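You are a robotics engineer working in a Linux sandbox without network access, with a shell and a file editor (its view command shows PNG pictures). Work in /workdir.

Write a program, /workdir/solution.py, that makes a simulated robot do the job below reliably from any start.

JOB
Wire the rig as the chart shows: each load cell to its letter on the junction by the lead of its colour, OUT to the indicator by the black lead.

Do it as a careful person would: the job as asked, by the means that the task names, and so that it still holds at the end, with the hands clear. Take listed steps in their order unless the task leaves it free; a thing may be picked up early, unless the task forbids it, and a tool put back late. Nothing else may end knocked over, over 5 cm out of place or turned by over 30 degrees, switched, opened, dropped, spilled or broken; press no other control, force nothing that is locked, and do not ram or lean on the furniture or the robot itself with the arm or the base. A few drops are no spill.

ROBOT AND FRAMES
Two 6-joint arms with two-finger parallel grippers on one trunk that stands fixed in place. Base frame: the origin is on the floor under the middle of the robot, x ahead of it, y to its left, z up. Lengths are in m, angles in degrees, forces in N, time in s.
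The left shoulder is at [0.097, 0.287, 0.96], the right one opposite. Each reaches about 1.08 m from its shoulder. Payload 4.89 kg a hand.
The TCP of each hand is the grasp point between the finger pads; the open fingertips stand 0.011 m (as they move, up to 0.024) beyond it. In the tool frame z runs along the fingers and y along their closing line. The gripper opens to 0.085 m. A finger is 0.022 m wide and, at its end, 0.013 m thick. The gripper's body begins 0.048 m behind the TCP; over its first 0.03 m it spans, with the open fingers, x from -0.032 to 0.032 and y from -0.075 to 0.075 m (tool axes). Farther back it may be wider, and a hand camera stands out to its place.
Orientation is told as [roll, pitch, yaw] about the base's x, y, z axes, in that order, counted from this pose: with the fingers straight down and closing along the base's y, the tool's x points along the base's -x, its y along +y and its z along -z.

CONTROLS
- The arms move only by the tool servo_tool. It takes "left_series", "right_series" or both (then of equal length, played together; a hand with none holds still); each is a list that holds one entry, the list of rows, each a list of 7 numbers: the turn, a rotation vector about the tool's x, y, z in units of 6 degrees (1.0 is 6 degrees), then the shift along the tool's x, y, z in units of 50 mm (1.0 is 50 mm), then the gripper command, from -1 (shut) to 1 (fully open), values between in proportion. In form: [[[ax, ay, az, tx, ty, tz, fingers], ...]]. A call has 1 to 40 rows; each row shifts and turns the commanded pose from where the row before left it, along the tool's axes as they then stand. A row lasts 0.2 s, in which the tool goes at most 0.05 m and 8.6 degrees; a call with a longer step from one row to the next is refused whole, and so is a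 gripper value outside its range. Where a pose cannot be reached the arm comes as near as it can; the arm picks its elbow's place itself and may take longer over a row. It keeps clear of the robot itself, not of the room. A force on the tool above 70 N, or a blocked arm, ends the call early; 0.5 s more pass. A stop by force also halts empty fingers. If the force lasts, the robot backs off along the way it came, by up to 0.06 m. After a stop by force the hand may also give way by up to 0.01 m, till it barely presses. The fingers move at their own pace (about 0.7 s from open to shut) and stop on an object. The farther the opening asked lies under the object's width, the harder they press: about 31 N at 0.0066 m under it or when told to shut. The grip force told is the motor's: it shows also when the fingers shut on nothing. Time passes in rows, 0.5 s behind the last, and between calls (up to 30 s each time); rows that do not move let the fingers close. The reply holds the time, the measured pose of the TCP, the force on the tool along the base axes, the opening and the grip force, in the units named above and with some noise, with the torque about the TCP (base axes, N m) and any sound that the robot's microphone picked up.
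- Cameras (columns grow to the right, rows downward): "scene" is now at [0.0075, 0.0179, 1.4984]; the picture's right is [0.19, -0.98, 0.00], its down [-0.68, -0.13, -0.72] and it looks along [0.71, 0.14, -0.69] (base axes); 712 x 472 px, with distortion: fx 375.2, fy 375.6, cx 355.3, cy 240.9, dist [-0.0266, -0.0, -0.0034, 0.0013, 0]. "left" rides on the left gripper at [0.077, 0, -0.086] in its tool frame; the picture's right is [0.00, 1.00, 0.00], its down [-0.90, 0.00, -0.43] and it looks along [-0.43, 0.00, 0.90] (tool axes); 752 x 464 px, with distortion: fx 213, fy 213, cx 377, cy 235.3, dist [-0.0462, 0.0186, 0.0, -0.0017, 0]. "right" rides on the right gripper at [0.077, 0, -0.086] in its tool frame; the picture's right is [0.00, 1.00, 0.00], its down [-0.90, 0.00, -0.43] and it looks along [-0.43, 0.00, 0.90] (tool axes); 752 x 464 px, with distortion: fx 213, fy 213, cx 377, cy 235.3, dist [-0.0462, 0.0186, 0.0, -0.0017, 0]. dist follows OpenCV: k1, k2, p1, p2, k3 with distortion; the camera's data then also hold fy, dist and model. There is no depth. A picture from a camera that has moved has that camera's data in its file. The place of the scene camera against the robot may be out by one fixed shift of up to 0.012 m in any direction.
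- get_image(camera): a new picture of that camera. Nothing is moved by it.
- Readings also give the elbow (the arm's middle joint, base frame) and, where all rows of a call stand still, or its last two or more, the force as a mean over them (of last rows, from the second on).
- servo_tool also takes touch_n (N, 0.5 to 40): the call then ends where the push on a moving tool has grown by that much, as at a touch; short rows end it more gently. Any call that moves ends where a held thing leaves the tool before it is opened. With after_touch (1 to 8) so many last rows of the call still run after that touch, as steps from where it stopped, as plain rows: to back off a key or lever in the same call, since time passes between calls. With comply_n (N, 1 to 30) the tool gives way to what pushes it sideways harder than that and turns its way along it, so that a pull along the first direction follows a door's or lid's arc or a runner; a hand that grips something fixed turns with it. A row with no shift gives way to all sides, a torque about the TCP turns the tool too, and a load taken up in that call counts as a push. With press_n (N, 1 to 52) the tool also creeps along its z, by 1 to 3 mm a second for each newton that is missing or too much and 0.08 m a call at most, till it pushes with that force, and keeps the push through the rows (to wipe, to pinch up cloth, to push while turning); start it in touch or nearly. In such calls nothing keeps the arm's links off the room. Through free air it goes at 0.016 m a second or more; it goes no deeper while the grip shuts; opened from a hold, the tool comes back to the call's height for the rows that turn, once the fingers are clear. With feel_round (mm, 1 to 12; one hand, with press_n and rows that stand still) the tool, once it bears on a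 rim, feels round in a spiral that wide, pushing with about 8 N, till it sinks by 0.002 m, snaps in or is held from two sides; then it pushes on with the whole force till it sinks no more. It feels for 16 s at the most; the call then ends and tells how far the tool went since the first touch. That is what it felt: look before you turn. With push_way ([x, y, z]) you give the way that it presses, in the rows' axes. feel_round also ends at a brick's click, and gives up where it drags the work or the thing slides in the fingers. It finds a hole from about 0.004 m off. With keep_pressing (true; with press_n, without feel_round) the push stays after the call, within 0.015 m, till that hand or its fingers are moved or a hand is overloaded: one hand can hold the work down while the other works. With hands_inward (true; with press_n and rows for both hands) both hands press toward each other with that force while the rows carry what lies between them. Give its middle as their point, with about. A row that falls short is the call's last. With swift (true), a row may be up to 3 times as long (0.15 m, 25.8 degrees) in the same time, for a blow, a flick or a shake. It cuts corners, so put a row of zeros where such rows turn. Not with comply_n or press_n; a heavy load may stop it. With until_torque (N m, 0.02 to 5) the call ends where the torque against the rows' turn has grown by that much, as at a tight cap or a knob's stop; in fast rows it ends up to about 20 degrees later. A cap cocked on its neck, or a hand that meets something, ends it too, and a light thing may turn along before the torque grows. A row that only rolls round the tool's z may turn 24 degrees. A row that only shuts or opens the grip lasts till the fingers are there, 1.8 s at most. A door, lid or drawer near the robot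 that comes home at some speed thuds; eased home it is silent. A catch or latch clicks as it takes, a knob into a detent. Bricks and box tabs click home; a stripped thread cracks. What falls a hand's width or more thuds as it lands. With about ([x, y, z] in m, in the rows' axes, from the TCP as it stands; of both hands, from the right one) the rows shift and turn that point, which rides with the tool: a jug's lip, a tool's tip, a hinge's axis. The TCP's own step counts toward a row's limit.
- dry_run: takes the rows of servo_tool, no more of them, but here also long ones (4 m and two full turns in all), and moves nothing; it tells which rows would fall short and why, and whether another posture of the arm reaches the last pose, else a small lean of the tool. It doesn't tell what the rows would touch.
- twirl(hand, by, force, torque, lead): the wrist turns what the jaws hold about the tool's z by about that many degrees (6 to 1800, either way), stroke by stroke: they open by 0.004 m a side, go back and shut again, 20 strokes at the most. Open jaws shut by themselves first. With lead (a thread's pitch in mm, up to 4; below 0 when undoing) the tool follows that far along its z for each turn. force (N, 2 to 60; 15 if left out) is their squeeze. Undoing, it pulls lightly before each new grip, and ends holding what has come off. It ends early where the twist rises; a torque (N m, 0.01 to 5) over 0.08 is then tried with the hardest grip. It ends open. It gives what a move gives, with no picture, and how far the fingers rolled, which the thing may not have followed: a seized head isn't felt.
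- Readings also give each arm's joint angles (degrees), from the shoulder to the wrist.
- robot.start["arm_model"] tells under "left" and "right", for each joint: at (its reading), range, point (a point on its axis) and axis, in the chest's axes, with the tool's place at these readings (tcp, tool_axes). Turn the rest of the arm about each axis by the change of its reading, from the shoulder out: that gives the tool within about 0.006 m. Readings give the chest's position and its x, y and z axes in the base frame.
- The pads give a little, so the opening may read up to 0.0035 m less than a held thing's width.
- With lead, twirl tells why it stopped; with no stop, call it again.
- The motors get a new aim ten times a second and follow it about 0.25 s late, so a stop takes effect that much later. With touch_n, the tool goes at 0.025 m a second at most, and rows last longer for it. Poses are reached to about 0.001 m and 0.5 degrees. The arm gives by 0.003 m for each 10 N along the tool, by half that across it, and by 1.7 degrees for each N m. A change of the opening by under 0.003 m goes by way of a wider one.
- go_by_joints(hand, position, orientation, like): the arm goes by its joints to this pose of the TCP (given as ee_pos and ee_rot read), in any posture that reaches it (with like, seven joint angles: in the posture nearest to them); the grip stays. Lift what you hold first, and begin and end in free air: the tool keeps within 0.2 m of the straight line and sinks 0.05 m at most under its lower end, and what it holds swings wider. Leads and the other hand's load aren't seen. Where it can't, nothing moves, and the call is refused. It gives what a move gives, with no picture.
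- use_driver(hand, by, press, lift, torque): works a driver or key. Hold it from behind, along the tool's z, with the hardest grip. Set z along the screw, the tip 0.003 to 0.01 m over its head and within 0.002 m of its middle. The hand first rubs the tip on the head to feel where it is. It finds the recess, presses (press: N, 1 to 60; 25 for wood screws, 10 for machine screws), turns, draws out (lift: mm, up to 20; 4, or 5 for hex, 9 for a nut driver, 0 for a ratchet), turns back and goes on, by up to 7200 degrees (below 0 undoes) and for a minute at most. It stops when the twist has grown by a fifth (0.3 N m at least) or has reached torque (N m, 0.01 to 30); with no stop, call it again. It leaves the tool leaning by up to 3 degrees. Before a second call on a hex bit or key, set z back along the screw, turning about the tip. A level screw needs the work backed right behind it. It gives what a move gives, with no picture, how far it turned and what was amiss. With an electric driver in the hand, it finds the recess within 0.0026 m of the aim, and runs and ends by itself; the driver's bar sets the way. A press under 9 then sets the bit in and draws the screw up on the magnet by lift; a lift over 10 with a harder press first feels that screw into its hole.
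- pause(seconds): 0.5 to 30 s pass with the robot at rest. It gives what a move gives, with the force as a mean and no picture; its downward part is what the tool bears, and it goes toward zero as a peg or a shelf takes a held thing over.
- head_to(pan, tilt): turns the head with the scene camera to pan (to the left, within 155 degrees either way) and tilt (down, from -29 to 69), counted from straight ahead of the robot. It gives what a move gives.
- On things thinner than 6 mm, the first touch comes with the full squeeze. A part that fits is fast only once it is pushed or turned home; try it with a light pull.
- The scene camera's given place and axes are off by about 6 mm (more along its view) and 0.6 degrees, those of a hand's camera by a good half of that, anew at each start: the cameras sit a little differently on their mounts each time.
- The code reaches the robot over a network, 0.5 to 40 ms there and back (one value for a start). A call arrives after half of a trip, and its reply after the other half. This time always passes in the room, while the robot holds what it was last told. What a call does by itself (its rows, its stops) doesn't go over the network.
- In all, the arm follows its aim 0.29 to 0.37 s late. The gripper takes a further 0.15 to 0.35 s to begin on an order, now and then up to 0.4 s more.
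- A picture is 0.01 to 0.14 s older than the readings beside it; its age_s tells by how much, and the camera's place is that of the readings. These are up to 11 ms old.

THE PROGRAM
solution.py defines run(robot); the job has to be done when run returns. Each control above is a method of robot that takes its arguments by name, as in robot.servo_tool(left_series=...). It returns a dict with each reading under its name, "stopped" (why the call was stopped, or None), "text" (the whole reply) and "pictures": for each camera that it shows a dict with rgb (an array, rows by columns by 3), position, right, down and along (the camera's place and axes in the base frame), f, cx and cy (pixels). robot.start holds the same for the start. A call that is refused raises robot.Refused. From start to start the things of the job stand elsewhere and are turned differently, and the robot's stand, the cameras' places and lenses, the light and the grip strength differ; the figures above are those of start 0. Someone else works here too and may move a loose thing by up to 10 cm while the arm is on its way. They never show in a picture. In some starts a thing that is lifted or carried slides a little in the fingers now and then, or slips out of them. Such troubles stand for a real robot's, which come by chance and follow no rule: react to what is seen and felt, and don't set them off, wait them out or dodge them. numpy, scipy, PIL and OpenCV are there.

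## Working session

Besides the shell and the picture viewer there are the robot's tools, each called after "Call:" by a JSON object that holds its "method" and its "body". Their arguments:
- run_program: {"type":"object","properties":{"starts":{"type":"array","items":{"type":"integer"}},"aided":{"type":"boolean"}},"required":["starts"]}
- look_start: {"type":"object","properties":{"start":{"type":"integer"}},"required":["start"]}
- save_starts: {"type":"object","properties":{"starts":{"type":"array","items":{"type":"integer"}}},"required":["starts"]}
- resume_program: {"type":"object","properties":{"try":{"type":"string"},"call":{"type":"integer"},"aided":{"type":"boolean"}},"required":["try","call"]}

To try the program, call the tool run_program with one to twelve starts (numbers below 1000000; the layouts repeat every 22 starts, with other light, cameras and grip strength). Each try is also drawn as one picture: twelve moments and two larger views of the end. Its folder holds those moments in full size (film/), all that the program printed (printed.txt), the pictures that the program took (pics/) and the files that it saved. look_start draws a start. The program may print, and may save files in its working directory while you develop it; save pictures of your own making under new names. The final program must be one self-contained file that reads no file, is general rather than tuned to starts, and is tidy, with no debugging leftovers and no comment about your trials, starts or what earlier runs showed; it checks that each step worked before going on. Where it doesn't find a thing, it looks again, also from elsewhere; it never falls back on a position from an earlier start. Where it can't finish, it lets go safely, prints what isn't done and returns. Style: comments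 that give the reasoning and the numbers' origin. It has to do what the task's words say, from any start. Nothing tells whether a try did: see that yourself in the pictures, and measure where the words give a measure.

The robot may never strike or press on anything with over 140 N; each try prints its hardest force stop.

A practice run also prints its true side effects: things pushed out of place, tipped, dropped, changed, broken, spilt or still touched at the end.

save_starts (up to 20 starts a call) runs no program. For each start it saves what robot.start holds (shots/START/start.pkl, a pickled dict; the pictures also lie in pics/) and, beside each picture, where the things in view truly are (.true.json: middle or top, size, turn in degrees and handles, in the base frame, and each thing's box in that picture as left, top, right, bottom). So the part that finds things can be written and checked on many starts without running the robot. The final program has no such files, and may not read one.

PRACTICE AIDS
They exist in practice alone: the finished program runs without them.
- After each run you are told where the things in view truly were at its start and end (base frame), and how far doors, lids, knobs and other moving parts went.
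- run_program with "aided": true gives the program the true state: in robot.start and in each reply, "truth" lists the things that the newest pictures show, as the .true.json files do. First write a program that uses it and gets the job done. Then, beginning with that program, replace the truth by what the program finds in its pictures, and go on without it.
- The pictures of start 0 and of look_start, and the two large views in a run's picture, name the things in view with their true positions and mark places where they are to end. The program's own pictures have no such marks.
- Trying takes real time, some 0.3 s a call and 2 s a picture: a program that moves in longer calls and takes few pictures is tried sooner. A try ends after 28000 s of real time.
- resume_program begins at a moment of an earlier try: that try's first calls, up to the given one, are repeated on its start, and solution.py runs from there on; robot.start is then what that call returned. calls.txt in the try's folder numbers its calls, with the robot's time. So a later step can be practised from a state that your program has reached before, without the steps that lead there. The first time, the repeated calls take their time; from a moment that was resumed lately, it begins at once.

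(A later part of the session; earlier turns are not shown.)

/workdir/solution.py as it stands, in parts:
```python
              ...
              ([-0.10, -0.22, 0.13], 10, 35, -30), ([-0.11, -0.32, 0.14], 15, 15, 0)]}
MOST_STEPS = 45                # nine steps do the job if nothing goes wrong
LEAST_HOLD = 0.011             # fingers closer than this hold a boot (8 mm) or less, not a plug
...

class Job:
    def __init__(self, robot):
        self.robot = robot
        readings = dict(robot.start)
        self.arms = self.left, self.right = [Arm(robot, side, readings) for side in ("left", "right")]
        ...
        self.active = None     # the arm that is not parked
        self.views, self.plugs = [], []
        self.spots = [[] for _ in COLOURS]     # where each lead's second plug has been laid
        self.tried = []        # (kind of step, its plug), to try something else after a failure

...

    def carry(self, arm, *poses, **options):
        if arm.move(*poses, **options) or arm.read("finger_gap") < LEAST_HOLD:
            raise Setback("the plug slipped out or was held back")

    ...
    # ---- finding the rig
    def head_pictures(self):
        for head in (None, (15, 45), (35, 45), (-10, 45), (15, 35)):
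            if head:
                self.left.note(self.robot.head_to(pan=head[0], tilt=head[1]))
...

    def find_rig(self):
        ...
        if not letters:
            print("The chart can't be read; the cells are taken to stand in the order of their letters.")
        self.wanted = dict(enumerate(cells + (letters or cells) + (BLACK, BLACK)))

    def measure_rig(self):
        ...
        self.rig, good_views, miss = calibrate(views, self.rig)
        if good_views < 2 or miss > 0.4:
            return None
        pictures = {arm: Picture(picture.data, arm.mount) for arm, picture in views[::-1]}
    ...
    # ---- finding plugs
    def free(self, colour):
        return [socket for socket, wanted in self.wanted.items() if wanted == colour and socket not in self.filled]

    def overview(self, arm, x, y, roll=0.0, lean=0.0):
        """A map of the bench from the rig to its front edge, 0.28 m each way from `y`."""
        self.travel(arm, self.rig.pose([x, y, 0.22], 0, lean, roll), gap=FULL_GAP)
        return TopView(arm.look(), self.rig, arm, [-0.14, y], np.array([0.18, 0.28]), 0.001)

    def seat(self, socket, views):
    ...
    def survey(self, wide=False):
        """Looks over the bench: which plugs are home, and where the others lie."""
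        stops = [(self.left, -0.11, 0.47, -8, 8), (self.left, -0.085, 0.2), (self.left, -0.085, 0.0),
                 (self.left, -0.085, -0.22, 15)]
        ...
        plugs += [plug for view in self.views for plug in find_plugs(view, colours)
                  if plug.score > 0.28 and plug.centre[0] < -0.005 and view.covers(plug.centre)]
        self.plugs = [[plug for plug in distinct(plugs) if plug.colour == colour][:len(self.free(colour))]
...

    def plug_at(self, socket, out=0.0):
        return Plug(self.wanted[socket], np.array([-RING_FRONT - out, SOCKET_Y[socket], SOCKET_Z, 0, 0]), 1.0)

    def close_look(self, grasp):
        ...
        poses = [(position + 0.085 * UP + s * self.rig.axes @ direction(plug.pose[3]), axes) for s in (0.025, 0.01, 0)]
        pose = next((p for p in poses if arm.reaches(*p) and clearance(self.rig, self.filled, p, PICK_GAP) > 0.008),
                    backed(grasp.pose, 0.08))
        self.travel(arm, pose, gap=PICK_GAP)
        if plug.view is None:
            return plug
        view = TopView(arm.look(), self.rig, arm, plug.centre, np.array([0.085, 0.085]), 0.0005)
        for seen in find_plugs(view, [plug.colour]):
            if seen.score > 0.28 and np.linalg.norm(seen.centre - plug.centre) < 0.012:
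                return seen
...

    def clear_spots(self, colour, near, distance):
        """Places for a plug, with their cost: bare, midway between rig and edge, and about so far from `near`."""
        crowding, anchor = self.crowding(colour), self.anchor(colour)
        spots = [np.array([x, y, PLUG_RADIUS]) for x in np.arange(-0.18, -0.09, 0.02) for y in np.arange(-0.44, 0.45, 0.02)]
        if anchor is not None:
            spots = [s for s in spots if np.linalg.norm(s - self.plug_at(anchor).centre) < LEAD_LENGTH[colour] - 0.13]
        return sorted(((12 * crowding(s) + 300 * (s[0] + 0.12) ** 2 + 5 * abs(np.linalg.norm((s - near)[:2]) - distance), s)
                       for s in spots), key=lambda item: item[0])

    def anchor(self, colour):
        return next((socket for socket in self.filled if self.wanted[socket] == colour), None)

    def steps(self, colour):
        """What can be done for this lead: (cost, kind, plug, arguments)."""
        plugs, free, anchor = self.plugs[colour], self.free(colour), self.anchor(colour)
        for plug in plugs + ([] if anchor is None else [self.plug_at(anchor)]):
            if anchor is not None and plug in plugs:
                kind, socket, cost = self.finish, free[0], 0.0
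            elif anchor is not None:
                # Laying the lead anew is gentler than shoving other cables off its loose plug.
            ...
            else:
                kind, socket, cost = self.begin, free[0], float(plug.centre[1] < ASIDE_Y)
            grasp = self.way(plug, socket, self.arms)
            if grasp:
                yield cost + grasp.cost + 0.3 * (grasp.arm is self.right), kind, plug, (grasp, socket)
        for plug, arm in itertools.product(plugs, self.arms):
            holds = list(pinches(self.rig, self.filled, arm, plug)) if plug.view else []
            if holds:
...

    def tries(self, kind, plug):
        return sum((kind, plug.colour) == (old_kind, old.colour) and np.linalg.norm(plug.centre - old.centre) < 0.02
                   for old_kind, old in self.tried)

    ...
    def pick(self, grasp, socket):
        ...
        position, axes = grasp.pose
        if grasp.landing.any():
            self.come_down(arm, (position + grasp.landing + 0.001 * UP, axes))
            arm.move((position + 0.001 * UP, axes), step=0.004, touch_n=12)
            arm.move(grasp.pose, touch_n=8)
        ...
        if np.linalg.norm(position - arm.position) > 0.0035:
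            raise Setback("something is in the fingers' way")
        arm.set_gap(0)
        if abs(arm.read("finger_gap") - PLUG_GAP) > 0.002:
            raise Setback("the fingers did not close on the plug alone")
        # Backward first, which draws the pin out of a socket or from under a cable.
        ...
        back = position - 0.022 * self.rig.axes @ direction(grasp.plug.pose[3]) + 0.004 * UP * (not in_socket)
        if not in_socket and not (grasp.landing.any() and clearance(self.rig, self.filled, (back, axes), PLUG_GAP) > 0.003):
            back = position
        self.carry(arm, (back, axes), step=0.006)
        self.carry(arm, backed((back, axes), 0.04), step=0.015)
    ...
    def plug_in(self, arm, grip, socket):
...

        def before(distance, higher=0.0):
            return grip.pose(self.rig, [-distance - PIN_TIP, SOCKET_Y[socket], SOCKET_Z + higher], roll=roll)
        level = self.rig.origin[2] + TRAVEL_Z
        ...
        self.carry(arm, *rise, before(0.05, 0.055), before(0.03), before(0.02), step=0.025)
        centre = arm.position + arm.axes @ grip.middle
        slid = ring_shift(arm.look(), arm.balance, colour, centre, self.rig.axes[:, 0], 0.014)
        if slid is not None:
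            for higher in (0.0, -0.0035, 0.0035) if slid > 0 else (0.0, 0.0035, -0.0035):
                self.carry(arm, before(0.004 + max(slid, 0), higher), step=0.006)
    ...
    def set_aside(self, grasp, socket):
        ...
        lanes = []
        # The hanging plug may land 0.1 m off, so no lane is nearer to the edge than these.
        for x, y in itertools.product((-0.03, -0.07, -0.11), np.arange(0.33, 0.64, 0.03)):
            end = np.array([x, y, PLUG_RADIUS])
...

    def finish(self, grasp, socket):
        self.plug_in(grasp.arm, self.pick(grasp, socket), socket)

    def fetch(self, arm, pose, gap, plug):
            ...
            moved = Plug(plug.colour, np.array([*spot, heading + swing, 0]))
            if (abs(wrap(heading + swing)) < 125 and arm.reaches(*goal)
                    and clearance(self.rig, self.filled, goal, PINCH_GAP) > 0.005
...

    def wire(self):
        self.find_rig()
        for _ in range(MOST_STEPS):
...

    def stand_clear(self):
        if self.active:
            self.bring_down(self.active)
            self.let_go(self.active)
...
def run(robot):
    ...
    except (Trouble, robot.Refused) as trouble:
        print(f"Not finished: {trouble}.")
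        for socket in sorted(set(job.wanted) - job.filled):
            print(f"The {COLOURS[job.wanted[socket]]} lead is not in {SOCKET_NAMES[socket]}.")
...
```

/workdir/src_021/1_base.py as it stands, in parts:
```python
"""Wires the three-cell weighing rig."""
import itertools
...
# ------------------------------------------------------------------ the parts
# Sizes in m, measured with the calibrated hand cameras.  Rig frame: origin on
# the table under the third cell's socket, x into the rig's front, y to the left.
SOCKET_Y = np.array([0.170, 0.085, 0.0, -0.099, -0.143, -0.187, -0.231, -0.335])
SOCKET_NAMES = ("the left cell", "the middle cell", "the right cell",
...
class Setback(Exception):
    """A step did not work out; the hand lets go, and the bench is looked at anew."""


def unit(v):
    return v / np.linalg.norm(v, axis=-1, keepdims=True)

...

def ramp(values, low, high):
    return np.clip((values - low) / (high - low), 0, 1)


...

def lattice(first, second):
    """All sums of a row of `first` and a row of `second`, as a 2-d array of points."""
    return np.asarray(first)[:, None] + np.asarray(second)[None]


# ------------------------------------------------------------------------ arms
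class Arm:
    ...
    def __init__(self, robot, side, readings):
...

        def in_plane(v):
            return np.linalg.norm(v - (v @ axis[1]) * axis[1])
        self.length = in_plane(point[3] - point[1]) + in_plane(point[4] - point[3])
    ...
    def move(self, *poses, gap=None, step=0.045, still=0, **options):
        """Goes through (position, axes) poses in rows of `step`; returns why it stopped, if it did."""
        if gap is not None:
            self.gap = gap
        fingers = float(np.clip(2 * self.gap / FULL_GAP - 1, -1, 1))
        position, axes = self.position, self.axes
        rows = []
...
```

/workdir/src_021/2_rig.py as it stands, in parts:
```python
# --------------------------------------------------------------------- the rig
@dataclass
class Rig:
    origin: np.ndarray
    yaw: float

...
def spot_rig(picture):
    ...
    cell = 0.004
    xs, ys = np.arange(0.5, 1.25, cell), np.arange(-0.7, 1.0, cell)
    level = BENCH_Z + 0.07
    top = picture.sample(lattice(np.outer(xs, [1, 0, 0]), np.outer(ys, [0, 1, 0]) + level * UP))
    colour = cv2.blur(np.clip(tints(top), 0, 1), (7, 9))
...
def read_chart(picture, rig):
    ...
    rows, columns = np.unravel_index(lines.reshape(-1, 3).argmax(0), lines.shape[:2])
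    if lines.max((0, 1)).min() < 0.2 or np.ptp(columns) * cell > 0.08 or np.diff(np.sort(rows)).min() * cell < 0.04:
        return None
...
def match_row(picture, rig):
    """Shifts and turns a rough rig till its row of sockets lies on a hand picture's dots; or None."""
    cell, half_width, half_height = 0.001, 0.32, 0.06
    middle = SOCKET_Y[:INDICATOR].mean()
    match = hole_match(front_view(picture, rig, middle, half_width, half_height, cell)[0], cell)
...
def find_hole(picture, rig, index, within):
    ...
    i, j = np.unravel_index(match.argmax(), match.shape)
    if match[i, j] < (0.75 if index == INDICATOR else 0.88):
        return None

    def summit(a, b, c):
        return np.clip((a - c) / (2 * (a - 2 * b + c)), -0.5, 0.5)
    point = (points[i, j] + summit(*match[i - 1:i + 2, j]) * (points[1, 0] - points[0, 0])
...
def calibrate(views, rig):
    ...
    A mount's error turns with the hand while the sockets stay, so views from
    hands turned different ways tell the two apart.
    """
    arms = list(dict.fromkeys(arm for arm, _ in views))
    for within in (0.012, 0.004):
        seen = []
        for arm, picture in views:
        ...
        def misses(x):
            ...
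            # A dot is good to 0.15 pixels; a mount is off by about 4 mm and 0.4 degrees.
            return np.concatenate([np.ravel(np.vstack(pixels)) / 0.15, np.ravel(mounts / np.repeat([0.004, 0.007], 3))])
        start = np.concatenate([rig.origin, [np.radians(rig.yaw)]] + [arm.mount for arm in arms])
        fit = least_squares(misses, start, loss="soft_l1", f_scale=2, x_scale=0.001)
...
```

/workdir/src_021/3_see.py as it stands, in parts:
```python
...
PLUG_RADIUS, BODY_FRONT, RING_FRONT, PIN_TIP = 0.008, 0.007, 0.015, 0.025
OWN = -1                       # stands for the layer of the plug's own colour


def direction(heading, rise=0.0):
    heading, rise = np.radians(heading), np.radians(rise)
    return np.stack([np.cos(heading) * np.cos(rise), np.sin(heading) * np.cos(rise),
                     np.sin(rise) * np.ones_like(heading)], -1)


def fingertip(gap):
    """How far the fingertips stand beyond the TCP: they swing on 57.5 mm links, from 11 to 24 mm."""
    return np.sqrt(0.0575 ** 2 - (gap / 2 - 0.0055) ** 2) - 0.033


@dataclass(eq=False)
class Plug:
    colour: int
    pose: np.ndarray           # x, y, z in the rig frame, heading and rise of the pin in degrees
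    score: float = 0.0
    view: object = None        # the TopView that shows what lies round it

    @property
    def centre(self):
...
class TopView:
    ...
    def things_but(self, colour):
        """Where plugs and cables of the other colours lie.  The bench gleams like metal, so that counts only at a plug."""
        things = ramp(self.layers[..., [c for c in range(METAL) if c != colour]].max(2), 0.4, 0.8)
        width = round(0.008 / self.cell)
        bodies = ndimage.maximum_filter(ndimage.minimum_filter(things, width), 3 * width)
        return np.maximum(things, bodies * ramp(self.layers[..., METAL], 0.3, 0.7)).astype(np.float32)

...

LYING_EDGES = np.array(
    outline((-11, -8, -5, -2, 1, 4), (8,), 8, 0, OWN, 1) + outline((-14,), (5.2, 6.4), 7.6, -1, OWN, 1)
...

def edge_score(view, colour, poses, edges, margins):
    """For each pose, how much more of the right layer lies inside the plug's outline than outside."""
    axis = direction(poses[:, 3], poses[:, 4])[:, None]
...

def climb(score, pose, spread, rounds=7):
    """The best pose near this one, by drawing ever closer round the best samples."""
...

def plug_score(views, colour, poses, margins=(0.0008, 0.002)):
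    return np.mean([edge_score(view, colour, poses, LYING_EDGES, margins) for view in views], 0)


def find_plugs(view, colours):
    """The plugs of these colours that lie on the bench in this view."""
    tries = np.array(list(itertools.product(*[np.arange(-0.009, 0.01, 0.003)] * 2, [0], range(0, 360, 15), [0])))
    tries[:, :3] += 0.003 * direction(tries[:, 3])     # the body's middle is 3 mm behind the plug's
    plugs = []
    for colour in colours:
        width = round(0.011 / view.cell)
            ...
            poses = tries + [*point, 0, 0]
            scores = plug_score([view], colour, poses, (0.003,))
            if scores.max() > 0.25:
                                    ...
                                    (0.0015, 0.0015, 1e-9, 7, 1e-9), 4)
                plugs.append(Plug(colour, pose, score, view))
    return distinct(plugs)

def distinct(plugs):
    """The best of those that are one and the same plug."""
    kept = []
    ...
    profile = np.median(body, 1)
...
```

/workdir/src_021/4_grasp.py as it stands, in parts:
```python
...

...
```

Call:
{"method": "run_program", "body": {"starts": [220,221,225,227,228,229,232,234,239,241]}}

```text
start 220: the program ran to its end; ended at 735 s after 416 calls; force stops 0; side effects: none; picture: runs/022_start220/film.png
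truly, at the start (base frame, m): red lead middle [0.668, 0.245, 0.743]; red plug middle [0.657, 0.376, 0.748], turned -33.0 degrees; red plug middle [0.7, 0.348, 0.748], turned -33.0 degrees; black lead middle [0.805, 0.208, 0.743]; black plug middle [0.755, 0.321, 0.748], turned 12.0 degrees; black plug middle [0.806, 0.332, 0.748], turned 12.0 degrees; yellow lead middle [0.763, -0.094, 0.745]; yellow plug middle [0.671, 0.011, 0.748], turned -140.0 degrees; yellow plug middle [0.709, 0.029, 0.748], turned 29.0 degrees; green lead middle [0.727, -0.054, 0.743]; green plug middle [0.771, 0.072, 0.748], turned -35.0 degrees; green plug middle [0.821, 0.043, 0.748], turned 154.0 degrees
truly, at the end (base frame, m): red lead middle [0.766, 0.166, 0.761]; red plug middle [0.88, 0.28, 0.78], turned -89.0 degrees; red plug middle [0.88, 0.093, 0.78], turned 82.0 degrees; black lead middle [0.762, 0.001, 0.759]; black plug middle [0.879, 0.049, 0.779], turned 83.0 degrees; black plug middle [0.88, -0.055, 0.78], turned 93.0 degrees; yellow lead middle [0.775, 0.315, 0.761]; yellow plug middle [0.88, 0.181, 0.78], turned 91.0 degrees; yellow plug middle [0.88, 0.45, 0.78], turned -92.0 degrees; green lead middle [0.761, 0.253, 0.76]; green plug middle [0.88, 0.365, 0.78], turned -89.0 degrees; green plug middle [0.88, 0.137, 0.78], turned 87.0 degrees; knurled weight top middle [0.3, 0.785, 0.768], turned 90.0 degrees; yellow duster middle [0.765, -0.497, 0.765]

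start 221: the program ran to its end; ended at 864 s after 474 calls; force stops 0; side effects: none; picture: runs/022_start221/film.png
truly, at the start (base frame, m): red lead middle [0.766, 0.207, 0.745]; red plug middle [0.69, 0.315, 0.748], turned 25.0 degrees; red plug middle [0.736, 0.329, 0.748], turned 23.0 degrees; black lead middle [0.806, 0.268, 0.743]; black plug middle [0.792, 0.39, 0.748], turned -4.0 degrees; black plug middle [0.843, 0.386, 0.748], turned 173.0 degrees; yellow lead middle [0.712, -0.165, 0.743]; yellow plug middle [0.687, -0.029, 0.748], turned 0.0 degrees; yellow plug middle [0.739, -0.029, 0.748], turned 0.0 degrees; green lead middle [0.766, -0.014, 0.743]; green plug middle [0.726, 0.118, 0.748], turned 167.0 degrees; green plug middle [0.775, 0.106, 0.748], turned -13.0 degrees
truly, at the end (base frame, m): red lead middle [0.762, 0.187, 0.761]; red plug middle [0.88, 0.28, 0.78], turned -137.0 degrees; red plug middle [0.88, 0.093, 0.78], turned 93.0 degrees; black lead middle [0.762, 0.0, 0.759]; black plug middle [0.88, 0.049, 0.78], turned 57.0 degrees; black plug middle [0.88, -0.055, 0.78], turned 85.0 degrees; yellow lead middle [0.768, 0.319, 0.761]; yellow plug middle [0.88, 0.181, 0.78], turned -84.0 degrees; yellow plug middle [0.88, 0.45, 0.78], turned 90.0 degrees; green lead middle [0.765, 0.235, 0.76]; green plug middle [0.88, 0.365, 0.78], turned 87.0 degrees; green plug middle [0.88, 0.137, 0.78], turned 84.0 degrees; knurled weight top middle [0.3, 0.785, 0.768], turned 90.0 degrees; yellow duster middle [0.765, -0.497, 0.765]

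start 225: the program ran to its end; ended at 751 s after 419 calls; force stops 0; side effects: none; picture: runs/022_start225/film.png
truly, at the start (base frame, m): red lead middle [0.67, 0.204, 0.743]; red plug middle [0.661, 0.336, 0.748], turned -31.0 degrees; red plug middle [0.705, 0.308, 0.748], turned -32.0 degrees; black lead middle [0.745, 0.256, 0.743]; black plug middle [0.759, 0.379, 0.748], turned -18.0 degrees; black plug middle [0.808, 0.363, 0.748], turned -18.0 degrees; yellow lead middle [0.711, -0.062, 0.743]; yellow plug middle [0.652, 0.063, 0.748], turned 14.0 degrees; yellow plug middle [0.703, 0.076, 0.748], turned 15.0 degrees; green lead middle [0.807, -0.115, 0.743]; green plug middle [0.764, 0.012, 0.748], turned -173.0 degrees; green plug middle [0.815, 0.019, 0.748], turned 10.0 degrees
truly, at the end (base frame, m): red lead middle [0.765, 0.119, 0.76]; red plug middle [0.88, 0.23, 0.78], turned 147.0 degrees; red plug middle [0.88, 0.043, 0.78], turned -33.0 degrees; black lead middle [0.762, -0.05, 0.759]; black plug middle [0.88, -0.001, 0.78], turned 82.0 degrees; black plug middle [0.88, -0.105, 0.78], turned 90.0 degrees; yellow lead middle [0.763, 0.266, 0.757]; yellow plug middle [0.88, 0.4, 0.78], turned -31.0 degrees; yellow plug middle [0.88, 0.131, 0.78], turned 86.0 degrees; green lead middle [0.778, 0.187, 0.761]; green plug middle [0.88, 0.315, 0.78], turned -90.0 degrees; green plug middle [0.88, 0.087, 0.78], turned -84.0 degrees; yellow duster middle [0.765, -0.547, 0.765]; power bank middle [0.5, 0.925, 0.748], turned 12.0 degrees

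start 227: the program ran to its end; ended at 721 s after 416 calls; force stops 0; side effects: none; picture: runs/022_start227/film.png
truly, at the start (base frame, m): red lead middle [0.723, 0.126, 0.744]; red plug middle [0.683, 0.25, 0.748], turned 7.0 degrees; red plug middle [0.734, 0.252, 0.748], turned 9.0 degrees; black lead middle [0.769, 0.213, 0.743]; black plug middle [0.751, 0.334, 0.748], turned -2.0 degrees; black plug middle [0.803, 0.333, 0.748], turned -4.0 degrees; yellow lead middle [0.679, -0.169, 0.743]; yellow plug middle [0.659, -0.032, 0.748], turned -2.0 degrees; yellow plug middle [0.711, -0.034, 0.748], turned -2.0 degrees; green lead middle [0.8, -0.161, 0.743]; green plug middle [0.813, -0.028, 0.748], turned 163.0 degrees; green plug middle [0.862, -0.043, 0.748], turned -16.0 degrees
truly, at the end (base frame, m): red lead middle [0.762, 0.138, 0.76]; red plug middle [0.88, 0.23, 0.78], turned 94.0 degrees; red plug middle [0.88, 0.043, 0.78], turned 84.0 degrees; black lead middle [0.762, -0.049, 0.76]; black plug middle [0.88, -0.001, 0.78], turned 88.0 degrees; black plug middle [0.88, -0.105, 0.78], turned 91.0 degrees; yellow lead middle [0.762, 0.265, 0.758]; yellow plug middle [0.879, 0.4, 0.779], turned -83.0 degrees; yellow plug middle [0.88, 0.131, 0.78], turned 95.0 degrees; green lead middle [0.761, 0.202, 0.76]; green plug middle [0.88, 0.315, 0.78], turned -90.0 degrees; green plug middle [0.88, 0.087, 0.78], turned 169.0 degrees; yellow duster middle [0.765, -0.547, 0.765]; power bank middle [0.5, 0.925, 0.748], turned 12.0 degrees

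start 228: the program ran to its end; ended at 756 s after 427 calls; force stops 0; side effects: none; picture: runs/022_start228/film.png
truly, at the start (base frame, m): red lead middle [0.831, 0.392, 0.748]; red plug middle [0.74, 0.481, 0.748], turned -145.0 degrees; red plug middle [0.782, 0.511, 0.748], turned 35.0 degrees; black lead middle [0.753, 0.247, 0.743]; black plug middle [0.797, 0.363, 0.748], turned -33.0 degrees; black plug middle [0.84, 0.334, 0.748], turned -33.0 degrees; yellow lead middle [0.69, -0.114, 0.743]; yellow plug middle [0.653, 0.02, 0.748], turned 5.0 degrees; yellow plug middle [0.705, 0.024, 0.748], turned 5.0 degrees; green lead middle [0.855, -0.098, 0.743]; green plug middle [0.796, 0.014, 0.748], turned -152.0 degrees; green plug middle [0.842, 0.038, 0.748], turned 28.0 degrees
truly, at the end (base frame, m): red lead middle [0.761, 0.187, 0.762]; red plug middle [0.88, 0.28, 0.78], turned -90.0 degrees; red plug middle [0.88, 0.093, 0.78], turned -85.0 degrees; black lead middle [0.762, 0.002, 0.761]; black plug middle [0.88, 0.049, 0.78], turned 88.0 degrees; black plug middle [0.88, -0.055, 0.78], turned 89.0 degrees; yellow lead middle [0.762, 0.316, 0.757]; yellow plug middle [0.88, 0.45, 0.779], turned 85.0 degrees; yellow plug middle [0.88, 0.181, 0.78], turned -99.0 degrees; green lead middle [0.762, 0.259, 0.759]; green plug middle [0.88, 0.365, 0.779], turned -86.0 degrees; green plug middle [0.88, 0.137, 0.78], turned -90.0 degrees; knurled weight top middle [0.3, 0.785, 0.768], turned 90.0 degrees; yellow duster middle [0.765, -0.497, 0.765]

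start 229: the program ran to its end; ended at 771 s after 425 calls; force stops 0; side effects: none; picture: runs/022_start229/film.png
truly, at the start (base frame, m): red lead middle [0.743, 0.399, 0.743]; red plug middle [0.702, 0.512, 0.748], turned 23.0 degrees; red plug middle [0.75, 0.532, 0.748], turned 23.0 degrees; black lead middle [0.795, 0.212, 0.743]; black plug middle [0.776, 0.334, 0.748], turned -3.0 degrees; black plug middle [0.828, 0.331, 0.748], turned -1.0 degrees; yellow lead middle [0.719, -0.043, 0.743]; yellow plug middle [0.681, 0.09, 0.748], turned 5.0 degrees; yellow plug middle [0.733, 0.095, 0.748], turned 6.0 degrees; green lead middle [0.864, -0.002, 0.743]; green plug middle [0.833, 0.123, 0.748], turned -174.0 degrees; green plug middle [0.877, 0.135, 0.748], turned 11.0 degrees
truly, at the end (base frame, m): red lead middle [0.764, 0.248, 0.76]; red plug middle [0.88, 0.33, 0.78], turned -92.0 degrees; red plug middle [0.88, 0.143, 0.78], turned 96.0 degrees; black lead middle [0.762, 0.049, 0.76]; black plug middle [0.88, 0.099, 0.78], turned -111.0 degrees; black plug middle [0.88, -0.005, 0.78], turned 91.0 degrees; yellow lead middle [0.762, 0.367, 0.758]; yellow plug middle [0.88, 0.5, 0.78], turned -97.0 degrees; yellow plug middle [0.88, 0.231, 0.78], turned -95.0 degrees; green lead middle [0.762, 0.298, 0.764]; green plug middle [0.88, 0.187, 0.78], turned -89.0 degrees; green plug middle [0.88, 0.415, 0.78], turned 88.0 degrees; yellow duster middle [0.765, -0.447, 0.765]

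start 232: the program ran to its end; ended at 730 s after 414 calls; force stops 0; side effects: none; picture: runs/022_start232/film.png
truly, at the start (base frame, m): red lead middle [0.746, 0.304, 0.743]; red plug middle [0.712, 0.418, 0.748], turned 22.0 degrees; red plug middle [0.76, 0.436, 0.748], turned 21.0 degrees; black lead middle [0.783, 0.165, 0.743]; black plug middle [0.779, 0.289, 0.748], turned -10.0 degrees; black plug middle [0.83, 0.279, 0.748], turned -10.0 degrees; yellow lead middle [0.765, -0.136, 0.744]; yellow plug middle [0.681, -0.026, 0.748], turned -158.0 degrees; yellow plug middle [0.728, -0.002, 0.748], turned 27.0 degrees; green lead middle [0.741, -0.183, 0.745]; green plug middle [0.801, -0.065, 0.748], turned -32.0 degrees; green plug middle [0.84, -0.092, 0.748], turned -42.0 degrees
truly, at the end (base frame, m): red lead middle [0.764, 0.151, 0.761]; red plug middle [0.88, 0.23, 0.78], turned -90.0 degrees; red plug middle [0.88, 0.043, 0.78], turned 92.0 degrees; black lead middle [0.762, -0.049, 0.759]; black plug middle [0.88, -0.001, 0.78], turned 137.0 degrees; black plug middle [0.879, -0.105, 0.779], turned 82.0 degrees; yellow lead middle [0.763, 0.266, 0.758]; yellow plug middle [0.88, 0.4, 0.78], turned 89.0 degrees; yellow plug middle [0.88, 0.131, 0.78], turned -113.0 degrees; green lead middle [0.761, 0.202, 0.759]; green plug middle [0.88, 0.315, 0.78], turned -89.0 degrees; green plug middle [0.88, 0.087, 0.78], turned 88.0 degrees; yellow duster middle [0.765, -0.547, 0.765]; power bank middle [0.5, 0.925, 0.748], turned 12.0 degrees

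start 234: the program ran to its end; ended at 885 s after 498 calls; force stops 0; side effects: none; picture: runs/022_start234/film.png
truly, at the start (base frame, m): red lead middle [0.713, 0.271, 0.743]; red plug middle [0.667, 0.391, 0.748], turned 10.0 degrees; red plug middle [0.718, 0.4, 0.748], turned 10.0 degrees; black lead middle [0.87, 0.383, 0.743]; black plug middle [0.833, 0.48, 0.748], turned 36.0 degrees; black plug middle [0.875, 0.511, 0.748], turned 35.0 degrees; yellow lead middle [0.665, -0.038, 0.743]; yellow plug middle [0.695, 0.102, 0.748], turned -36.0 degrees; yellow plug middle [0.738, 0.071, 0.748], turned -36.0 degrees; green lead middle [0.797, -0.036, 0.743]; green plug middle [0.788, 0.097, 0.748], turned 172.0 degrees; green plug middle [0.839, 0.091, 0.748], turned -7.0 degrees
truly, at the end (base frame, m): red lead middle [0.762, 0.239, 0.76]; red plug middle [0.88, 0.33, 0.78], turned 88.0 degrees; red plug middle [0.88, 0.143, 0.78], turned 92.0 degrees; black lead middle [0.774, 0.086, 0.759]; black plug middle [0.88, 0.099, 0.78], turned 92.0 degrees; black plug middle [0.88, -0.005, 0.78], turned -68.0 degrees; yellow lead middle [0.763, 0.375, 0.76]; yellow plug middle [0.88, 0.231, 0.78], turned 91.0 degrees; yellow plug middle [0.879, 0.5, 0.779], turned 99.0 degrees; green lead middle [0.761, 0.302, 0.759]; green plug middle [0.88, 0.415, 0.78], turned -90.0 degrees; green plug middle [0.88, 0.187, 0.78], turned 86.0 degrees; yellow duster middle [0.765, -0.447, 0.765]

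start 239: the program ran to its end; ended at 787 s after 455 calls; force stops 0; side effects: none; picture: runs/022_start239/film.png
truly, at the start (base frame, m): red lead middle [0.645, 0.343, 0.743]; red plug middle [0.654, 0.472, 0.748], turned -16.0 degrees; red plug middle [0.704, 0.458, 0.748], turned -16.0 degrees; black lead middle [0.724, 0.25, 0.743]; black plug middle [0.772, 0.364, 0.748], turned -35.0 degrees; black plug middle [0.815, 0.334, 0.748], turned -35.0 degrees; yellow lead middle [0.752, -0.041, 0.744]; yellow plug middle [0.681, 0.077, 0.748], turned -158.0 degrees; yellow plug middle [0.729, 0.097, 0.748], turned -158.0 degrees; green lead middle [0.802, -0.127, 0.744]; green plug middle [0.831, 0.002, 0.748], turned -169.0 degrees; green plug middle [0.88, -0.017, 0.748], turned 156.0 degrees; yellow duster middle [0.765, -0.497, 0.765]
truly, at the end (base frame, m): red lead middle [0.762, 0.188, 0.76]; red plug middle [0.88, 0.28, 0.78], turned -79.0 degrees; red plug middle [0.88, 0.093, 0.78], turned 91.0 degrees; black lead middle [0.768, -0.014, 0.776]; black plug middle [0.88, -0.055, 0.78], turned -90.0 degrees; black plug middle [0.88, 0.049, 0.78], turned 94.0 degrees; yellow lead middle [0.8, 0.301, 0.755]; yellow plug middle [0.88, 0.181, 0.78], turned -88.0 degrees; yellow plug middle [0.88, 0.45, 0.78], turned 90.0 degrees; green lead middle [0.761, 0.254, 0.761]; green plug middle [0.88, 0.137, 0.78], turned -99.0 degrees; green plug middle [0.88, 0.365, 0.779], turned 94.0 degrees; knurled weight top middle [0.3, 0.785, 0.768], turned 90.0 degrees; yellow duster middle [0.765, -0.497, 0.765]

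start 241: the program ran to its end; ended at 808 s after 446 calls; force stops 0; side effects: none; picture: runs/022_start241/film.png
truly, at the start (base frame, m): red lead middle [0.689, 0.365, 0.743]; red plug middle [0.652, 0.489, 0.748], turned 5.0 degrees; red plug middle [0.704, 0.493, 0.748], turned 5.0 degrees; black lead middle [0.831, 0.226, 0.743]; black plug middle [0.79, 0.343, 0.748], turned 7.0 degrees; black plug middle [0.842, 0.349, 0.748], turned 7.0 degrees; yellow lead middle [0.715, -0.043, 0.743]; yellow plug middle [0.67, 0.088, 0.748], turned 8.0 degrees; yellow plug middle [0.721, 0.095, 0.748], turned -172.0 degrees; green lead middle [0.801, -0.018, 0.743]; green plug middle [0.814, 0.116, 0.748], turned -16.0 degrees; green plug middle [0.864, 0.1, 0.748], turned -17.0 degrees
truly, at the end (base frame, m): red lead middle [0.762, 0.238, 0.76]; red plug middle [0.88, 0.33, 0.78], turned -83.0 degrees; red plug middle [0.88, 0.143, 0.78], turned 102.0 degrees; black lead middle [0.762, 0.051, 0.76]; black plug middle [0.88, 0.099, 0.78], turned -70.0 degrees; black plug middle [0.88, -0.005, 0.78], turned 90.0 degrees; yellow lead middle [0.786, 0.366, 0.761]; yellow plug middle [0.879, 0.5, 0.78], turned -93.0 degrees; yellow plug middle [0.88, 0.231, 0.78], turned 94.0 degrees; green lead middle [0.762, 0.302, 0.758]; green plug middle [0.88, 0.415, 0.78], turned 90.0 degrees; green plug middle [0.88, 0.187, 0.78], turned -142.0 degrees; knurled weight top middle [0.3, 0.835, 0.768], turned 90.0 degrees; yellow duster middle [0.765, -0.447, 0.765]
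```

```bash
cd /workdir && dev/sum.sh 022
```

```text
220/0:  S:r S:b L:y0{DROP[-148 -281 197]}{thud}(X or was held back) L:y0 y3{DROP[-55 -99 59]}(X or was held back) y3 L:g1 g4 L:r2 r5 L:b6 b7 => DONE t735.2 1638s
221/1:  S:r S:b L:y0 y0{DROP[-164 189  97]}(X or was held back) L:y3{pop} y3{DROP[-152 -54  84]}(X or was held back) L:y0{pop} y0 L:g1 g4 L:r2 r5 L:b6 b7 => DONE t863.9 1856s
225/5:  S:r S:b L:y0 y3 L:g1{DROP[-74 85 92]}(X or was held back) L:g1 g4 L:r2{DROP[-127 573 135]}{thud}(X or was held back) L:r2 r5 L:b6 b7 => DONE t750.9 1601s
227/7:  S:r S:b L:y0 y3 L:g1 g4 L:r2 r5 L:b6{DROP[-132 513 179]}{thud}(X or was held back) L:b6{DROP[-137 506 181]}{thud}(X or was held back) L:b6 b7 => DONE t721.2 1595s
228/8:  S:r S:b{DROP[-148  67 378]}{thud}(X or was held back) S:b L:y0 y3 L:g1 g4{DROP[ -52 -144  58]}(X or was held back) g4 L:r2 r5 L:b6 b7 => DONE t755.5 1720s
229/9:  S:r S:b L:y0 y3 L:g1{DROP[-151 -213 483]}{thud}(X or was held back) L:g1{DROP[-130  3 341]}{thud}(X or was held back) L:g1 g4 L:r2 r5 L:b6 b7 => DONE t771.1 1757s
232/12:  S:r S:b L:y0 y3 L:g1 g4 L:r2{DROP[-126 562 139]}{thud}(X or was held back) L:r2 r5 L:b6{DROP[-108 527 164]}{thud}(X or was held back) L:b6 b7 => DONE t729.6 1557s
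234/14:  S:r S:b L:y0{DROP[-148 -182 594]}{thud}(X or was held back) L:y0 y0(X in the fingers' way) L:y3{pop}{DROP[-131  -9 457]}{thud}(X or was held back) L:y0~(X in the fingers' way) L:y0~ y3 L:g1 g4 L:r2 r5 L:b6 b7 => DONE t884.5 1954s
239/19:  S:r S:b{DROP[-52 435 287]}{thud}(X or was held back) S:b L:y0 y3 L:g1(X in the fingers' way) L:g1(X in the fingers' way) L:g1 g4{DROP[ -58 -144  58]}(X or was held back) g4 L:r2 r5 L:b6 b7 => DONE t786.7 1699s
241/21:  S:r S:b L:y0{DROP[-151 -204 597]}{thud}(X or was held back) L:y0 y0{DROP[-123 139 110]}(X or was held back) L:y3{pop} y3 L:g1 g4 L:r2 r5 L:b6 b7 => DONE t808.4 1718s
```

```bash
cd /workdir && ls runs/022_start220/pics | head -4; cat dev/cam.py | head -20; cat > tmp/t23.py <<'EOF'
import sys,json; sys.path.insert(0,'dev')
from shots import *
res=[]
for d in sorted(glob.glob('runs/01[4-9]_start*')+glob.glob('runs/02*_start*')):
    try: rig=Rig(*pickle.load(open(d+'/shots.pkl','rb'))['rig'])
    except Exception: continue
    fs=sorted(glob.glob(d+'/pics/*scene.png')); fs=[f for f in fs if not f.split('/')[-1].startswith('000')]
    if not fs: continue
    f=fs[0]; j=json.load(open(f[:-4]+'.json')); j={k:(np.array(v) if isinstance(v,list) else v) for k,v in j.items()}; j['rgb']=cv2.imread(f)[...,::-1]
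    picture=Picture(j); cell=0.002
    chart = lattice(np.outer(np.arange(0.34, -0.04, -cell), UP), np.outer(np.arange(-0.3, 0.25, cell), [0, 1, 0]))
    colour = cv2.blur(tints(picture.sample(rig.to_base(chart + [0.17, 0, 0]))), (25, 1))
    lines = colour[7:-7] - np.maximum(colour[:-14], colour[14:])
    rows, columns = np.unravel_index(lines.reshape(-1, 3).argmax(0), lines.shape[:2])
    res.append((lines.max((0,1)).min(), np.ptp(columns)*cell, np.diff(np.sort(rows)).min()*cell, len(fs), d[5:], read_chart(picture,rig)))
print(len(res)); 
for k in (0,1,2): print([f'{r[k]:.3f}' for r in sorted(res,key=lambda r:r[k])[:4]], [f'{r[k]:.3f}' for r in sorted(res,key=lambda r:r[k])[-4:]])
print({r[3] for r in res},{r[5] for r in res})
EOF
python3 tmp/t23.py
```

```text
000_left.json
000_left.png
000_right.json
000_right.png
import json, numpy as np, cv2
def load(f):
    f=f[:-4] if f.endswith('.png') else f
    p=json.load(open(f+'.json'))
    for k in ('position','right','down','along','dist'): p[k]=np.array(p[k],float)
    p['rgb']=cv2.imread(f+'.png')[:,:,::-1].copy()
    return p
def K(p): return np.array([[p['f'],0,p['cx']],[0,p['fy'],p['cy']],[0,0,1]])
def proj(p,P):
    P=np.asarray(P,float); sh=P.shape[:-1]; P=P.reshape(-1,3)-p['position']
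    x=P@p['right']/(P@p['along']); y=P@p['down']/(P@p['along'])
    k1,k2,p1,p2,k3=p['dist']; r=x*x+y*y; s=1+r*(k1+r*(k2+r*k3))
    return np.stack([p['f']*(x*s+2*p1*x*y+p2*(r+2*x*x))+p['cx'],p['fy']*(y*s+p1*(r+2*y*y)+2*p2*x*y)+p['cy']],-1).reshape(*sh,2)
def ray(p,uv):
    n=cv2.undistortPointsIter(np.asarray(uv,float).reshape(-1,1,2),K(p),p['dist'],None,None,(3,50,1e-9)).reshape(-1,2)
    d=n[:,:1]*p['right']+n[:,1:]*p['down']+p['along']
    return d/np.linalg.norm(d,axis=1,keepdims=True)
def tri(obs):
    A=np.zeros((3,3));b=np.zeros(3)
    for p,uv in obs:
82
['0.332', '0.337', '0.344', '0.360'] ['0.607', '0.622', '0.641', '0.644']
['0.002', '0.004', '0.006', '0.006'] ['0.044', '0.048', '0.048', '0.050']
['0.072', '0.072', '0.072', '0.072'] ['0.080', '0.080', '0.080', '0.080']
{1} {(0, 1, 2)}
```

```bash
cd /workdir && cp -r src src_022 && cat > tmp/e23.py <<'EOF'
exec(open('tmp/ed.py').read())
B,R,S,G='src/1_base.py','src/2_rig.py','src/3_see.py','src/4_grasp.py'
# ---------------- base
sub(B,'"""Wires the three-cell weighing rig."""','''"""Wires the weighing rig: each load cell to its letter on the junction, and OUT to the indicator.

The head camera finds the rig and reads the chart.  The hand cameras then measure
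the sockets, and with them their own mounts, since a pin must be aimed to 2 mm.
From there on the program goes round one loop: look over the bench, choose a
step, do it.  No loose plug's place is kept from one round to the next, so a
lead that slips or is moved is simply found again.

The leads are stiff and lie over one another, so none is dragged.  Each is lifted
clear by one plug, its other plug is laid on a bare spot, and the two are pushed
home in turn.  Leads that wired cables would come to cover are first laid aside.
A plug counts as home once it has snapped in and is seen to stand flush.

Lengths are in m, angles in degrees, forces in N.
"""''')
sub(B,'''# Sizes in m, measured with the calibrated hand cameras.  Rig frame: origin on
# the table under the third cell's socket, x into the rig's front, y to the left.
''','''# The parts' sizes are measured with the calibrated hand cameras.  Rig frame: origin on
# the bench under the right cell's socket, x into the rig's front, y to the left.
''')
sub(B,'''    """A step did not work out; the hand lets go, and the bench is looked at anew."""


def unit''','''    """A step did not work out; the hand lets go, and the bench is looked at anew."""


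# -------------------------------------------------------------------- geometry
def unit''')
sub(B,'''def ramp(values, low, high):
    return np.clip((values - low) / (high - low), 0, 1)
''','''def direction(heading, rise=0.0):
    heading, rise = np.radians(heading), np.radians(rise)
    return np.stack([np.cos(heading) * np.cos(rise), np.sin(heading) * np.cos(rise),
                     np.sin(rise) * np.ones_like(heading)], -1)


def backed(pose, distance):
    """The pose (position, tool axes) so far back along the fingers."""
    return pose[0] - distance * pose[1][:, 2], pose[1]


def ramp(values, low, high):
    return np.clip((values - low) / (high - low), 0, 1)


def lattice(first, second):
    """All sums of a row of `first` and a row of `second`, as a 2-d array of points."""
    return np.asarray(first)[:, None] + np.asarray(second)[None]
''')
cut(B,'''def lattice(first, second):
    """All sums of a row of `first` and a row of `second`, as a 2-d array of points."""
    return np.asarray(first)[:, None] + np.asarray(second)[None]


# ------------------------------------------------------------------------ arms''','# ------------------------------------------------------------------------ arms','')
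cut(S,'def direction(','def fingertip','')
cut(G,'def backed(','@dataclass\nclass Grip','')
sub(B,'''        def in_plane(v):
''','''        # Upper arm and forearm swing in one upright plane; the wrist stands to one side of it.
        def in_plane(v):
''')
sub(B,'''        """Goes through (position, axes) poses in rows of `step`; returns why it stopped, if it did."""
''','''        """Goes through (position, axes) poses in rows of `step`; returns why it stopped, if it did.

        A row may go 0.05 m and 8.6 degrees, is told in units of 0.05 m and 6 degrees, and a call takes 40.
        """
''')
# ---------------- rig
sub(R,'''class Rig:
    origin''','''class Rig:
    """Where the rig frame stands in the base frame."""
    origin''')
sub(R,'''    xs, ys = np.arange(0.5, 1.25, cell), np.arange(-0.7, 1.0, cell)
''','''    xs, ys = np.arange(0.5, 1.25, cell), np.arange(-0.7, 1.0, cell)    # all that the arms can reach
''')
sub(R,'''    level = BENCH_Z + 0.07
''','''    level = BENCH_Z + 0.07     # the cells' and the junction's tops
''')
sub(R,'''    if lines.max((0, 1)).min() < 0.2 or np.ptp''','''    # The three lines stand out by 0.3 or more, end side by side, and run about 75 mm apart.
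    if lines.max((0, 1)).min() < 0.2 or np.ptp''')
sub(R,'''    cell, half_width, half_height = 0.001, 0.32, 0.06
''','''    cell, half_width, half_height = 0.001, 0.32, 0.06      # the row with room for the head camera's error
''')
sub(R,'''    def summit(a, b, c):
        return''','''    def summit(a, b, c):       # of the parabola through three neighbours
        return''')
sub(R,'''    if match[i, j] < (0.75 if index == INDICATOR else 0.88):
        return None
''','''    if match[i, j] < (0.75 if index == INDICATOR else 0.88):
        return None            # partly hidden, or something else; the thin rim never matches as well as a dot
''')
sub(R,'''    hands turned different ways tell the two apart.
    """''','''    hands turned different ways tell the two apart.  Returns the rig, the number of
    good views of the camera that has fewer, and the median miss in pixels.
    """''')
sub(R,'''    for within in (0.012, 0.004):
''','''    for within in (0.012, 0.004):      # first as wide as a mount can be off, then close
''')
sub(R,'''            return np.concatenate([np.ravel(np.vstack(pixels)) / 0.15, np.ravel(mounts / np.repeat([0.004, 0.007], 3))])
''','''            return np.append(np.vstack(pixels) / 0.15, mounts / np.repeat([0.004, 0.007], 3))
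''')
# ---------------- see
sub(S,'''OWN = -1                       # stands for the layer of the plug's own colour
''','''OWN = -1                       # stands for the layer of the plug's own colour
LEAST_SCORE = 0.28             # a plug in plain view scores 0.4 to 0.9, a tangle of cables less than this
''')
sub(S,'''        """Where plugs and cables of the other colours lie.  The bench gleams like metal, so that counts only at a plug."""
''','''        """Where plugs and cables of the other colours lie.

        The bench gleams like metal in places, so metal counts only next to a plug's body.
        """
''')
sub(S,'''def plug_score(views, colour, poses, margins=(0.0008, 0.002)):
    return np.mean([edge_score(view, colour, poses, LYING_EDGES, margins) for view in views], 0)


''','')
sub(S,'''LYING_EDGES = np.array(''','''# Body, ring, pin and boot; the edges at the pin are blurred by its gleam, and count for less.
EDGES = np.array(''')
sub(S,'''def edge_score(view, colour, poses, edges, margins):
    """For each pose, how much more of the right layer lies inside the plug's outline than outside."""''',
'''def plug_score(view, colour, poses, margins=(0.0008, 0.002)):
    """For each pose, how much more of the right layer lies inside the plug's outline than outside, up to 1."""''')
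t=open(S).read(); i=t.index('def plug_score'); j=t.index('def climb'); t=t[:i]+t[i:j].replace('edges[','EDGES[')+t[j:]
t=t.replace('plug_score([view],','plug_score(view,'); open(S,'w').write(t)
sub(S,'''    """The plugs of these colours that lie on the bench in this view."""
''','''    """The plugs of these colours that lie on the bench in this view.

    Patches of colour too wide for a cable are tried with the outline in steps, and the best fit is refined.
    """
''')
sub(S,'''                plugs.append(Plug(colour, pose, score, view))
    return distinct(plugs)''','''                plugs.append(Plug(colour, pose, score, view))
    return distinct(plug for plug in plugs if plug.score > LEAST_SCORE)''')
sub(S,'''    """The best of those that are one and the same plug."""''','''    """The best of those that are one and the same plug: two real ones lie at least their 16 mm apart."""''')
sub(S,'''    edges = np.arange(40, len(shifts) - 16)
''','''    # The edge has 10 mm of body behind it (40 samples), which no crossing cable has, and 4 mm of ring ahead.
    edges = np.arange(40, len(shifts) - 16)
''')
# ---------------- grasp
sub(G,'''    its cable and slide along it, which shoves the other thing out of their way.
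    """''','''    its cable and slide along it, which shoves the other thing out of their way.
    Costs only rank the ways: a clean grasp is about 0, and one that may well fail about 1.
    """''')
sub(G,'''    """The roll with which the arm can push a plug so gripped into this socket, or None."""''',
'''    """The roll with which the arm can push a plug so gripped into this socket, 3 mm clear of all else; or None."""''')
# ---------------- job
sub(J,'''MOST_STEPS = 45                # nine steps do the job if nothing goes wrong''','''MOST_STEPS = 45                # ten steps do the job if nothing goes wrong''')
sub(J,'''class Job:
    def __init__''','''class Job:
    """What is known of the rig and the leads, and the steps that wire them."""

    def __init__''')
sub(J,'''        self.views, self.plugs = [], []
''','''        self.views, self.plugs = [], []        # of the last survey; the loose plugs by colour
''')
sub(J,'''    def carry(self, arm, *poses, **options):
''','''    def carry(self, arm, *poses, **options):
        """A move with a plug in the fingers, which must still be there at its end."""
''')
sub(J,'''    def head_pictures(self):
''','''    def head_pictures(self):
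        """Pictures from the head as it stands, then turned further ways (pan, tilt) for as long as they are wanted."""
''')
sub(J,'''            print("The chart can't be read; the cells are taken to stand in the order of their letters.")
        self.wanted = dict(enumerate(cells + (letters or cells) + (BLACK, BLACK)))''','''            raise Trouble("the chart can't be read")
        self.wanted = dict(enumerate(cells + letters + (BLACK, BLACK)))''')
sub(J,'''        if good_views < 2 or miss > 0.4:
''','''        if good_views < 2 or miss > 0.4:       # a sound fit misses by about 0.1 pixels
''')
sub(J,'''    def free(self, colour):
        return [socket for socket, wanted in self.wanted.items() if wanted == colour and socket not in self.filled]
''','''    def free(self, colour):
        """The sockets that still wait for this lead."""
        return [socket for socket, wanted in self.wanted.items() if wanted == colour and socket not in self.filled]

    def anchor(self, colour):
        """A socket that this lead is already in, or None."""
        return next((socket for socket in self.filled if self.wanted[socket] == colour), None)
''')
sub(J,'''    def anchor(self, colour):
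        return next((socket for socket in self.filled if self.wanted[socket] == colour), None)

''','')
sub(J,'''        """Looks over the bench: which plugs are home, and where the others lie."""
''','''        """Looks over the bench: which plugs are home (within 3 mm), and where the others lie.

        A `wide` survey adds views from other places and from the other hand.
        """
''')
sub(J,'''                  if plug.score > 0.28 and plug.centre[0] < -0.005 and view.covers(plug.centre)]''','''                  if plug.centre[0] < -0.005 and view.covers(plug.centre)]''')
sub(J,'''            if seen.score > 0.28 and np.linalg.norm(seen.centre - plug.centre) < 0.012:''','''            if np.linalg.norm(seen.centre - plug.centre) < 0.012:''')
sub(J,'''    def plug_at(self, socket, out=0.0):
''','''    def plug_at(self, socket, out=0.0):
        """The plug that is in this socket, or stands so far out of it."""
''')
sub(J,'''        pose = next((p for p in poses if arm.reaches(*p) and clearance(self.rig, self.filled, p, PICK_GAP) > 0.008),
                    backed(grasp.pose, 0.08))
        self.travel(arm, pose, gap=PICK_GAP)
        if plug.view is None:
''','''        pose = next((p for p in poses if arm.reaches(*p) and clearance(self.rig, self.filled, p, PICK_GAP) > 0.008),
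                    backed(grasp.pose, 0.08))
        self.travel(arm, pose, gap=PICK_GAP)
        if plug.view is None:  # it is in a socket
''')
cut(J,'    def clear_spots(','    def steps(','''    def clear_spots(self, colour, near, distance):
        """Places for a plug, with their cost: bare, midway between rig and edge, and about so far from `near`.

        A hanging plug may land 0.1 m off its spot, so the cost rises steeply toward the edge.
        """
        crowding, anchor = self.crowding(colour), self.anchor(colour)
        spots = [np.array([x, y, PLUG_RADIUS])
                 for x, y in itertools.product(np.arange(-0.18, -0.09, 0.02), np.arange(-0.44, 0.45, 0.02))]
        if anchor is not None:
            # With less slack than 0.13 m, the lead would tug at its seated plug.
            seated = self.plug_at(anchor).centre
            spots = [spot for spot in spots if np.linalg.norm(spot - seated) < LEAD_LENGTH[colour] - 0.13]

        def cost(spot):
            off_distance = abs(np.linalg.norm((spot - near)[:2]) - distance)
            return 12 * crowding(spot) + 300 * (spot[0] + 0.12) ** 2 + 5 * off_distance
        return sorted(((cost(spot), spot) for spot in spots), key=lambda item: item[0])

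''')
sub(J,'''        """What can be done for this lead: (cost, kind, plug, arguments)."""''','''        """What can be done for this lead: (cost, kind, plug, arguments), with costs on the scale of a grasp's."""''')
sub(J,'''            else:
                kind, socket, cost = self.begin, free[0], float(plug.centre[1] < ASIDE_Y)
''','''            else:
                # A lead that was set aside is best lifted by its far plug, which nothing covers.
                kind, socket, cost = self.begin, free[0], float(plug.centre[1] < ASIDE_Y)
''')
sub(J,'''        for plug, arm in itertools.product(plugs, self.arms):
''','''        # The last resort; each new try takes another hold.
        for plug, arm in itertools.product(plugs, self.arms):
''')
sub(J,'''    def tries(self, kind, plug):
''','''    def tries(self, kind, plug):
        """How often this kind of step has been tried on this plug at this place."""
''')
sub(J,'''        if grasp.landing.any():
            self.come_down''','''        if grasp.landing.any():
            # The fingers slide in 1 mm above the bench, so that a touch means something else.
            self.come_down''')
sub(J,'''            raise Setback("something is in the fingers' way")
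        arm.set_gap(0)
        if abs(arm.read("finger_gap") - PLUG_GAP) > 0.002:
''','''            raise Setback("something is in the fingers' way")
        arm.set_gap(0)
        if abs(arm.read("finger_gap") - PLUG_GAP) > 0.002:     # half a cable's thickness
''')
sub(J,'''        if not in_socket and not (grasp.landing.any() and clearance(self.rig, self.filled, (back, axes), PLUG_GAP) > 0.003):
            back = position
''','''        covered = grasp.landing.any() and clearance(self.rig, self.filled, (back, axes), PLUG_GAP) > 0.003
        if not (in_socket or covered):
            back = position
''')
sub(J,'''        def before(distance, higher=0.0):
''','''        def before(distance, higher=0.0):      # the pin's tip so far before the socket
''')
sub(J,'''        centre = arm.position + arm.axes @ grip.middle
''','''        # The plug may have slid in the fingers, so the camera tells how far it stands out of them.
        centre = arm.position + arm.axes @ grip.middle
''')
sub(J,'''            for higher in (0.0, -0.0035, 0.0035) if slid > 0''','''            # The fingers fix it sideways but let it tip.  The socket takes a pin that is 2 mm off,
            # so further tries go 3.5 mm lower and higher.
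            for higher in (0.0, -0.0035, 0.0035) if slid > 0''')
sub(J,'''        # The hanging plug may land 0.1 m off, so no lane is nearer to the edge than these.
''','''        # The hanging plug may land 0.1 m off, so no lane is nearer to the edge than these.  The best is bare,
        # far out, and at the front, which leaves room for the next lead behind it.
''')
sub(J,'''    def finish(self, grasp, socket):
''','''    def finish(self, grasp, socket):
        """Plugs in a lead's second plug."""
''')
sub(J,'''            if (abs(wrap(heading + swing)) < 125 and''','''            # Turned farther than 125 degrees from the rig, a plug is at the end of the wrist's range.
            if (abs(wrap(heading + swing)) < 125 and''')
sub(J,'''    def wire(self):
        self.find_rig()''','''    # ---- the whole
    def wire(self):
        """Returns when a survey shows all plugs home; each survey also checks the step before it."""
        self.find_rig()''')
sub(J,'''    def stand_clear(self):
''','''    def stand_clear(self):
        """Puts down what is held and takes the hands away from the work."""
''')
sub(J,'''        print(f"Not finished: {trouble}.")
''','''        print(f"Not finished: {trouble}." + ("" if job.wanted else " No lead is wired."))
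''')
EOF
python3 tmp/e23.py && dev/build.sh && awk 'length>120{print FILENAME": "FNR": "length}' solution.py; python3 -m pyflakes solution.py 2>&1 | head; python3 -m pycodestyle --max-line-length=120 solution.py 2>&1 | head; grep -n -i -E "trial|start [0-9]|debug|earlier run|TODO|pickle|open\(" solution.py
```

```text
1246 solution.py
python3.13: No module named pyflakes
python3.13: No module named pycodestyle
389:            trial, mounts = Rig(x[:3], np.degrees(x[3])), x[4:].reshape(-1, 6)
390:            sockets = np.array([trial.socket(k) for k in range(len(SOCKET_Y))])
```

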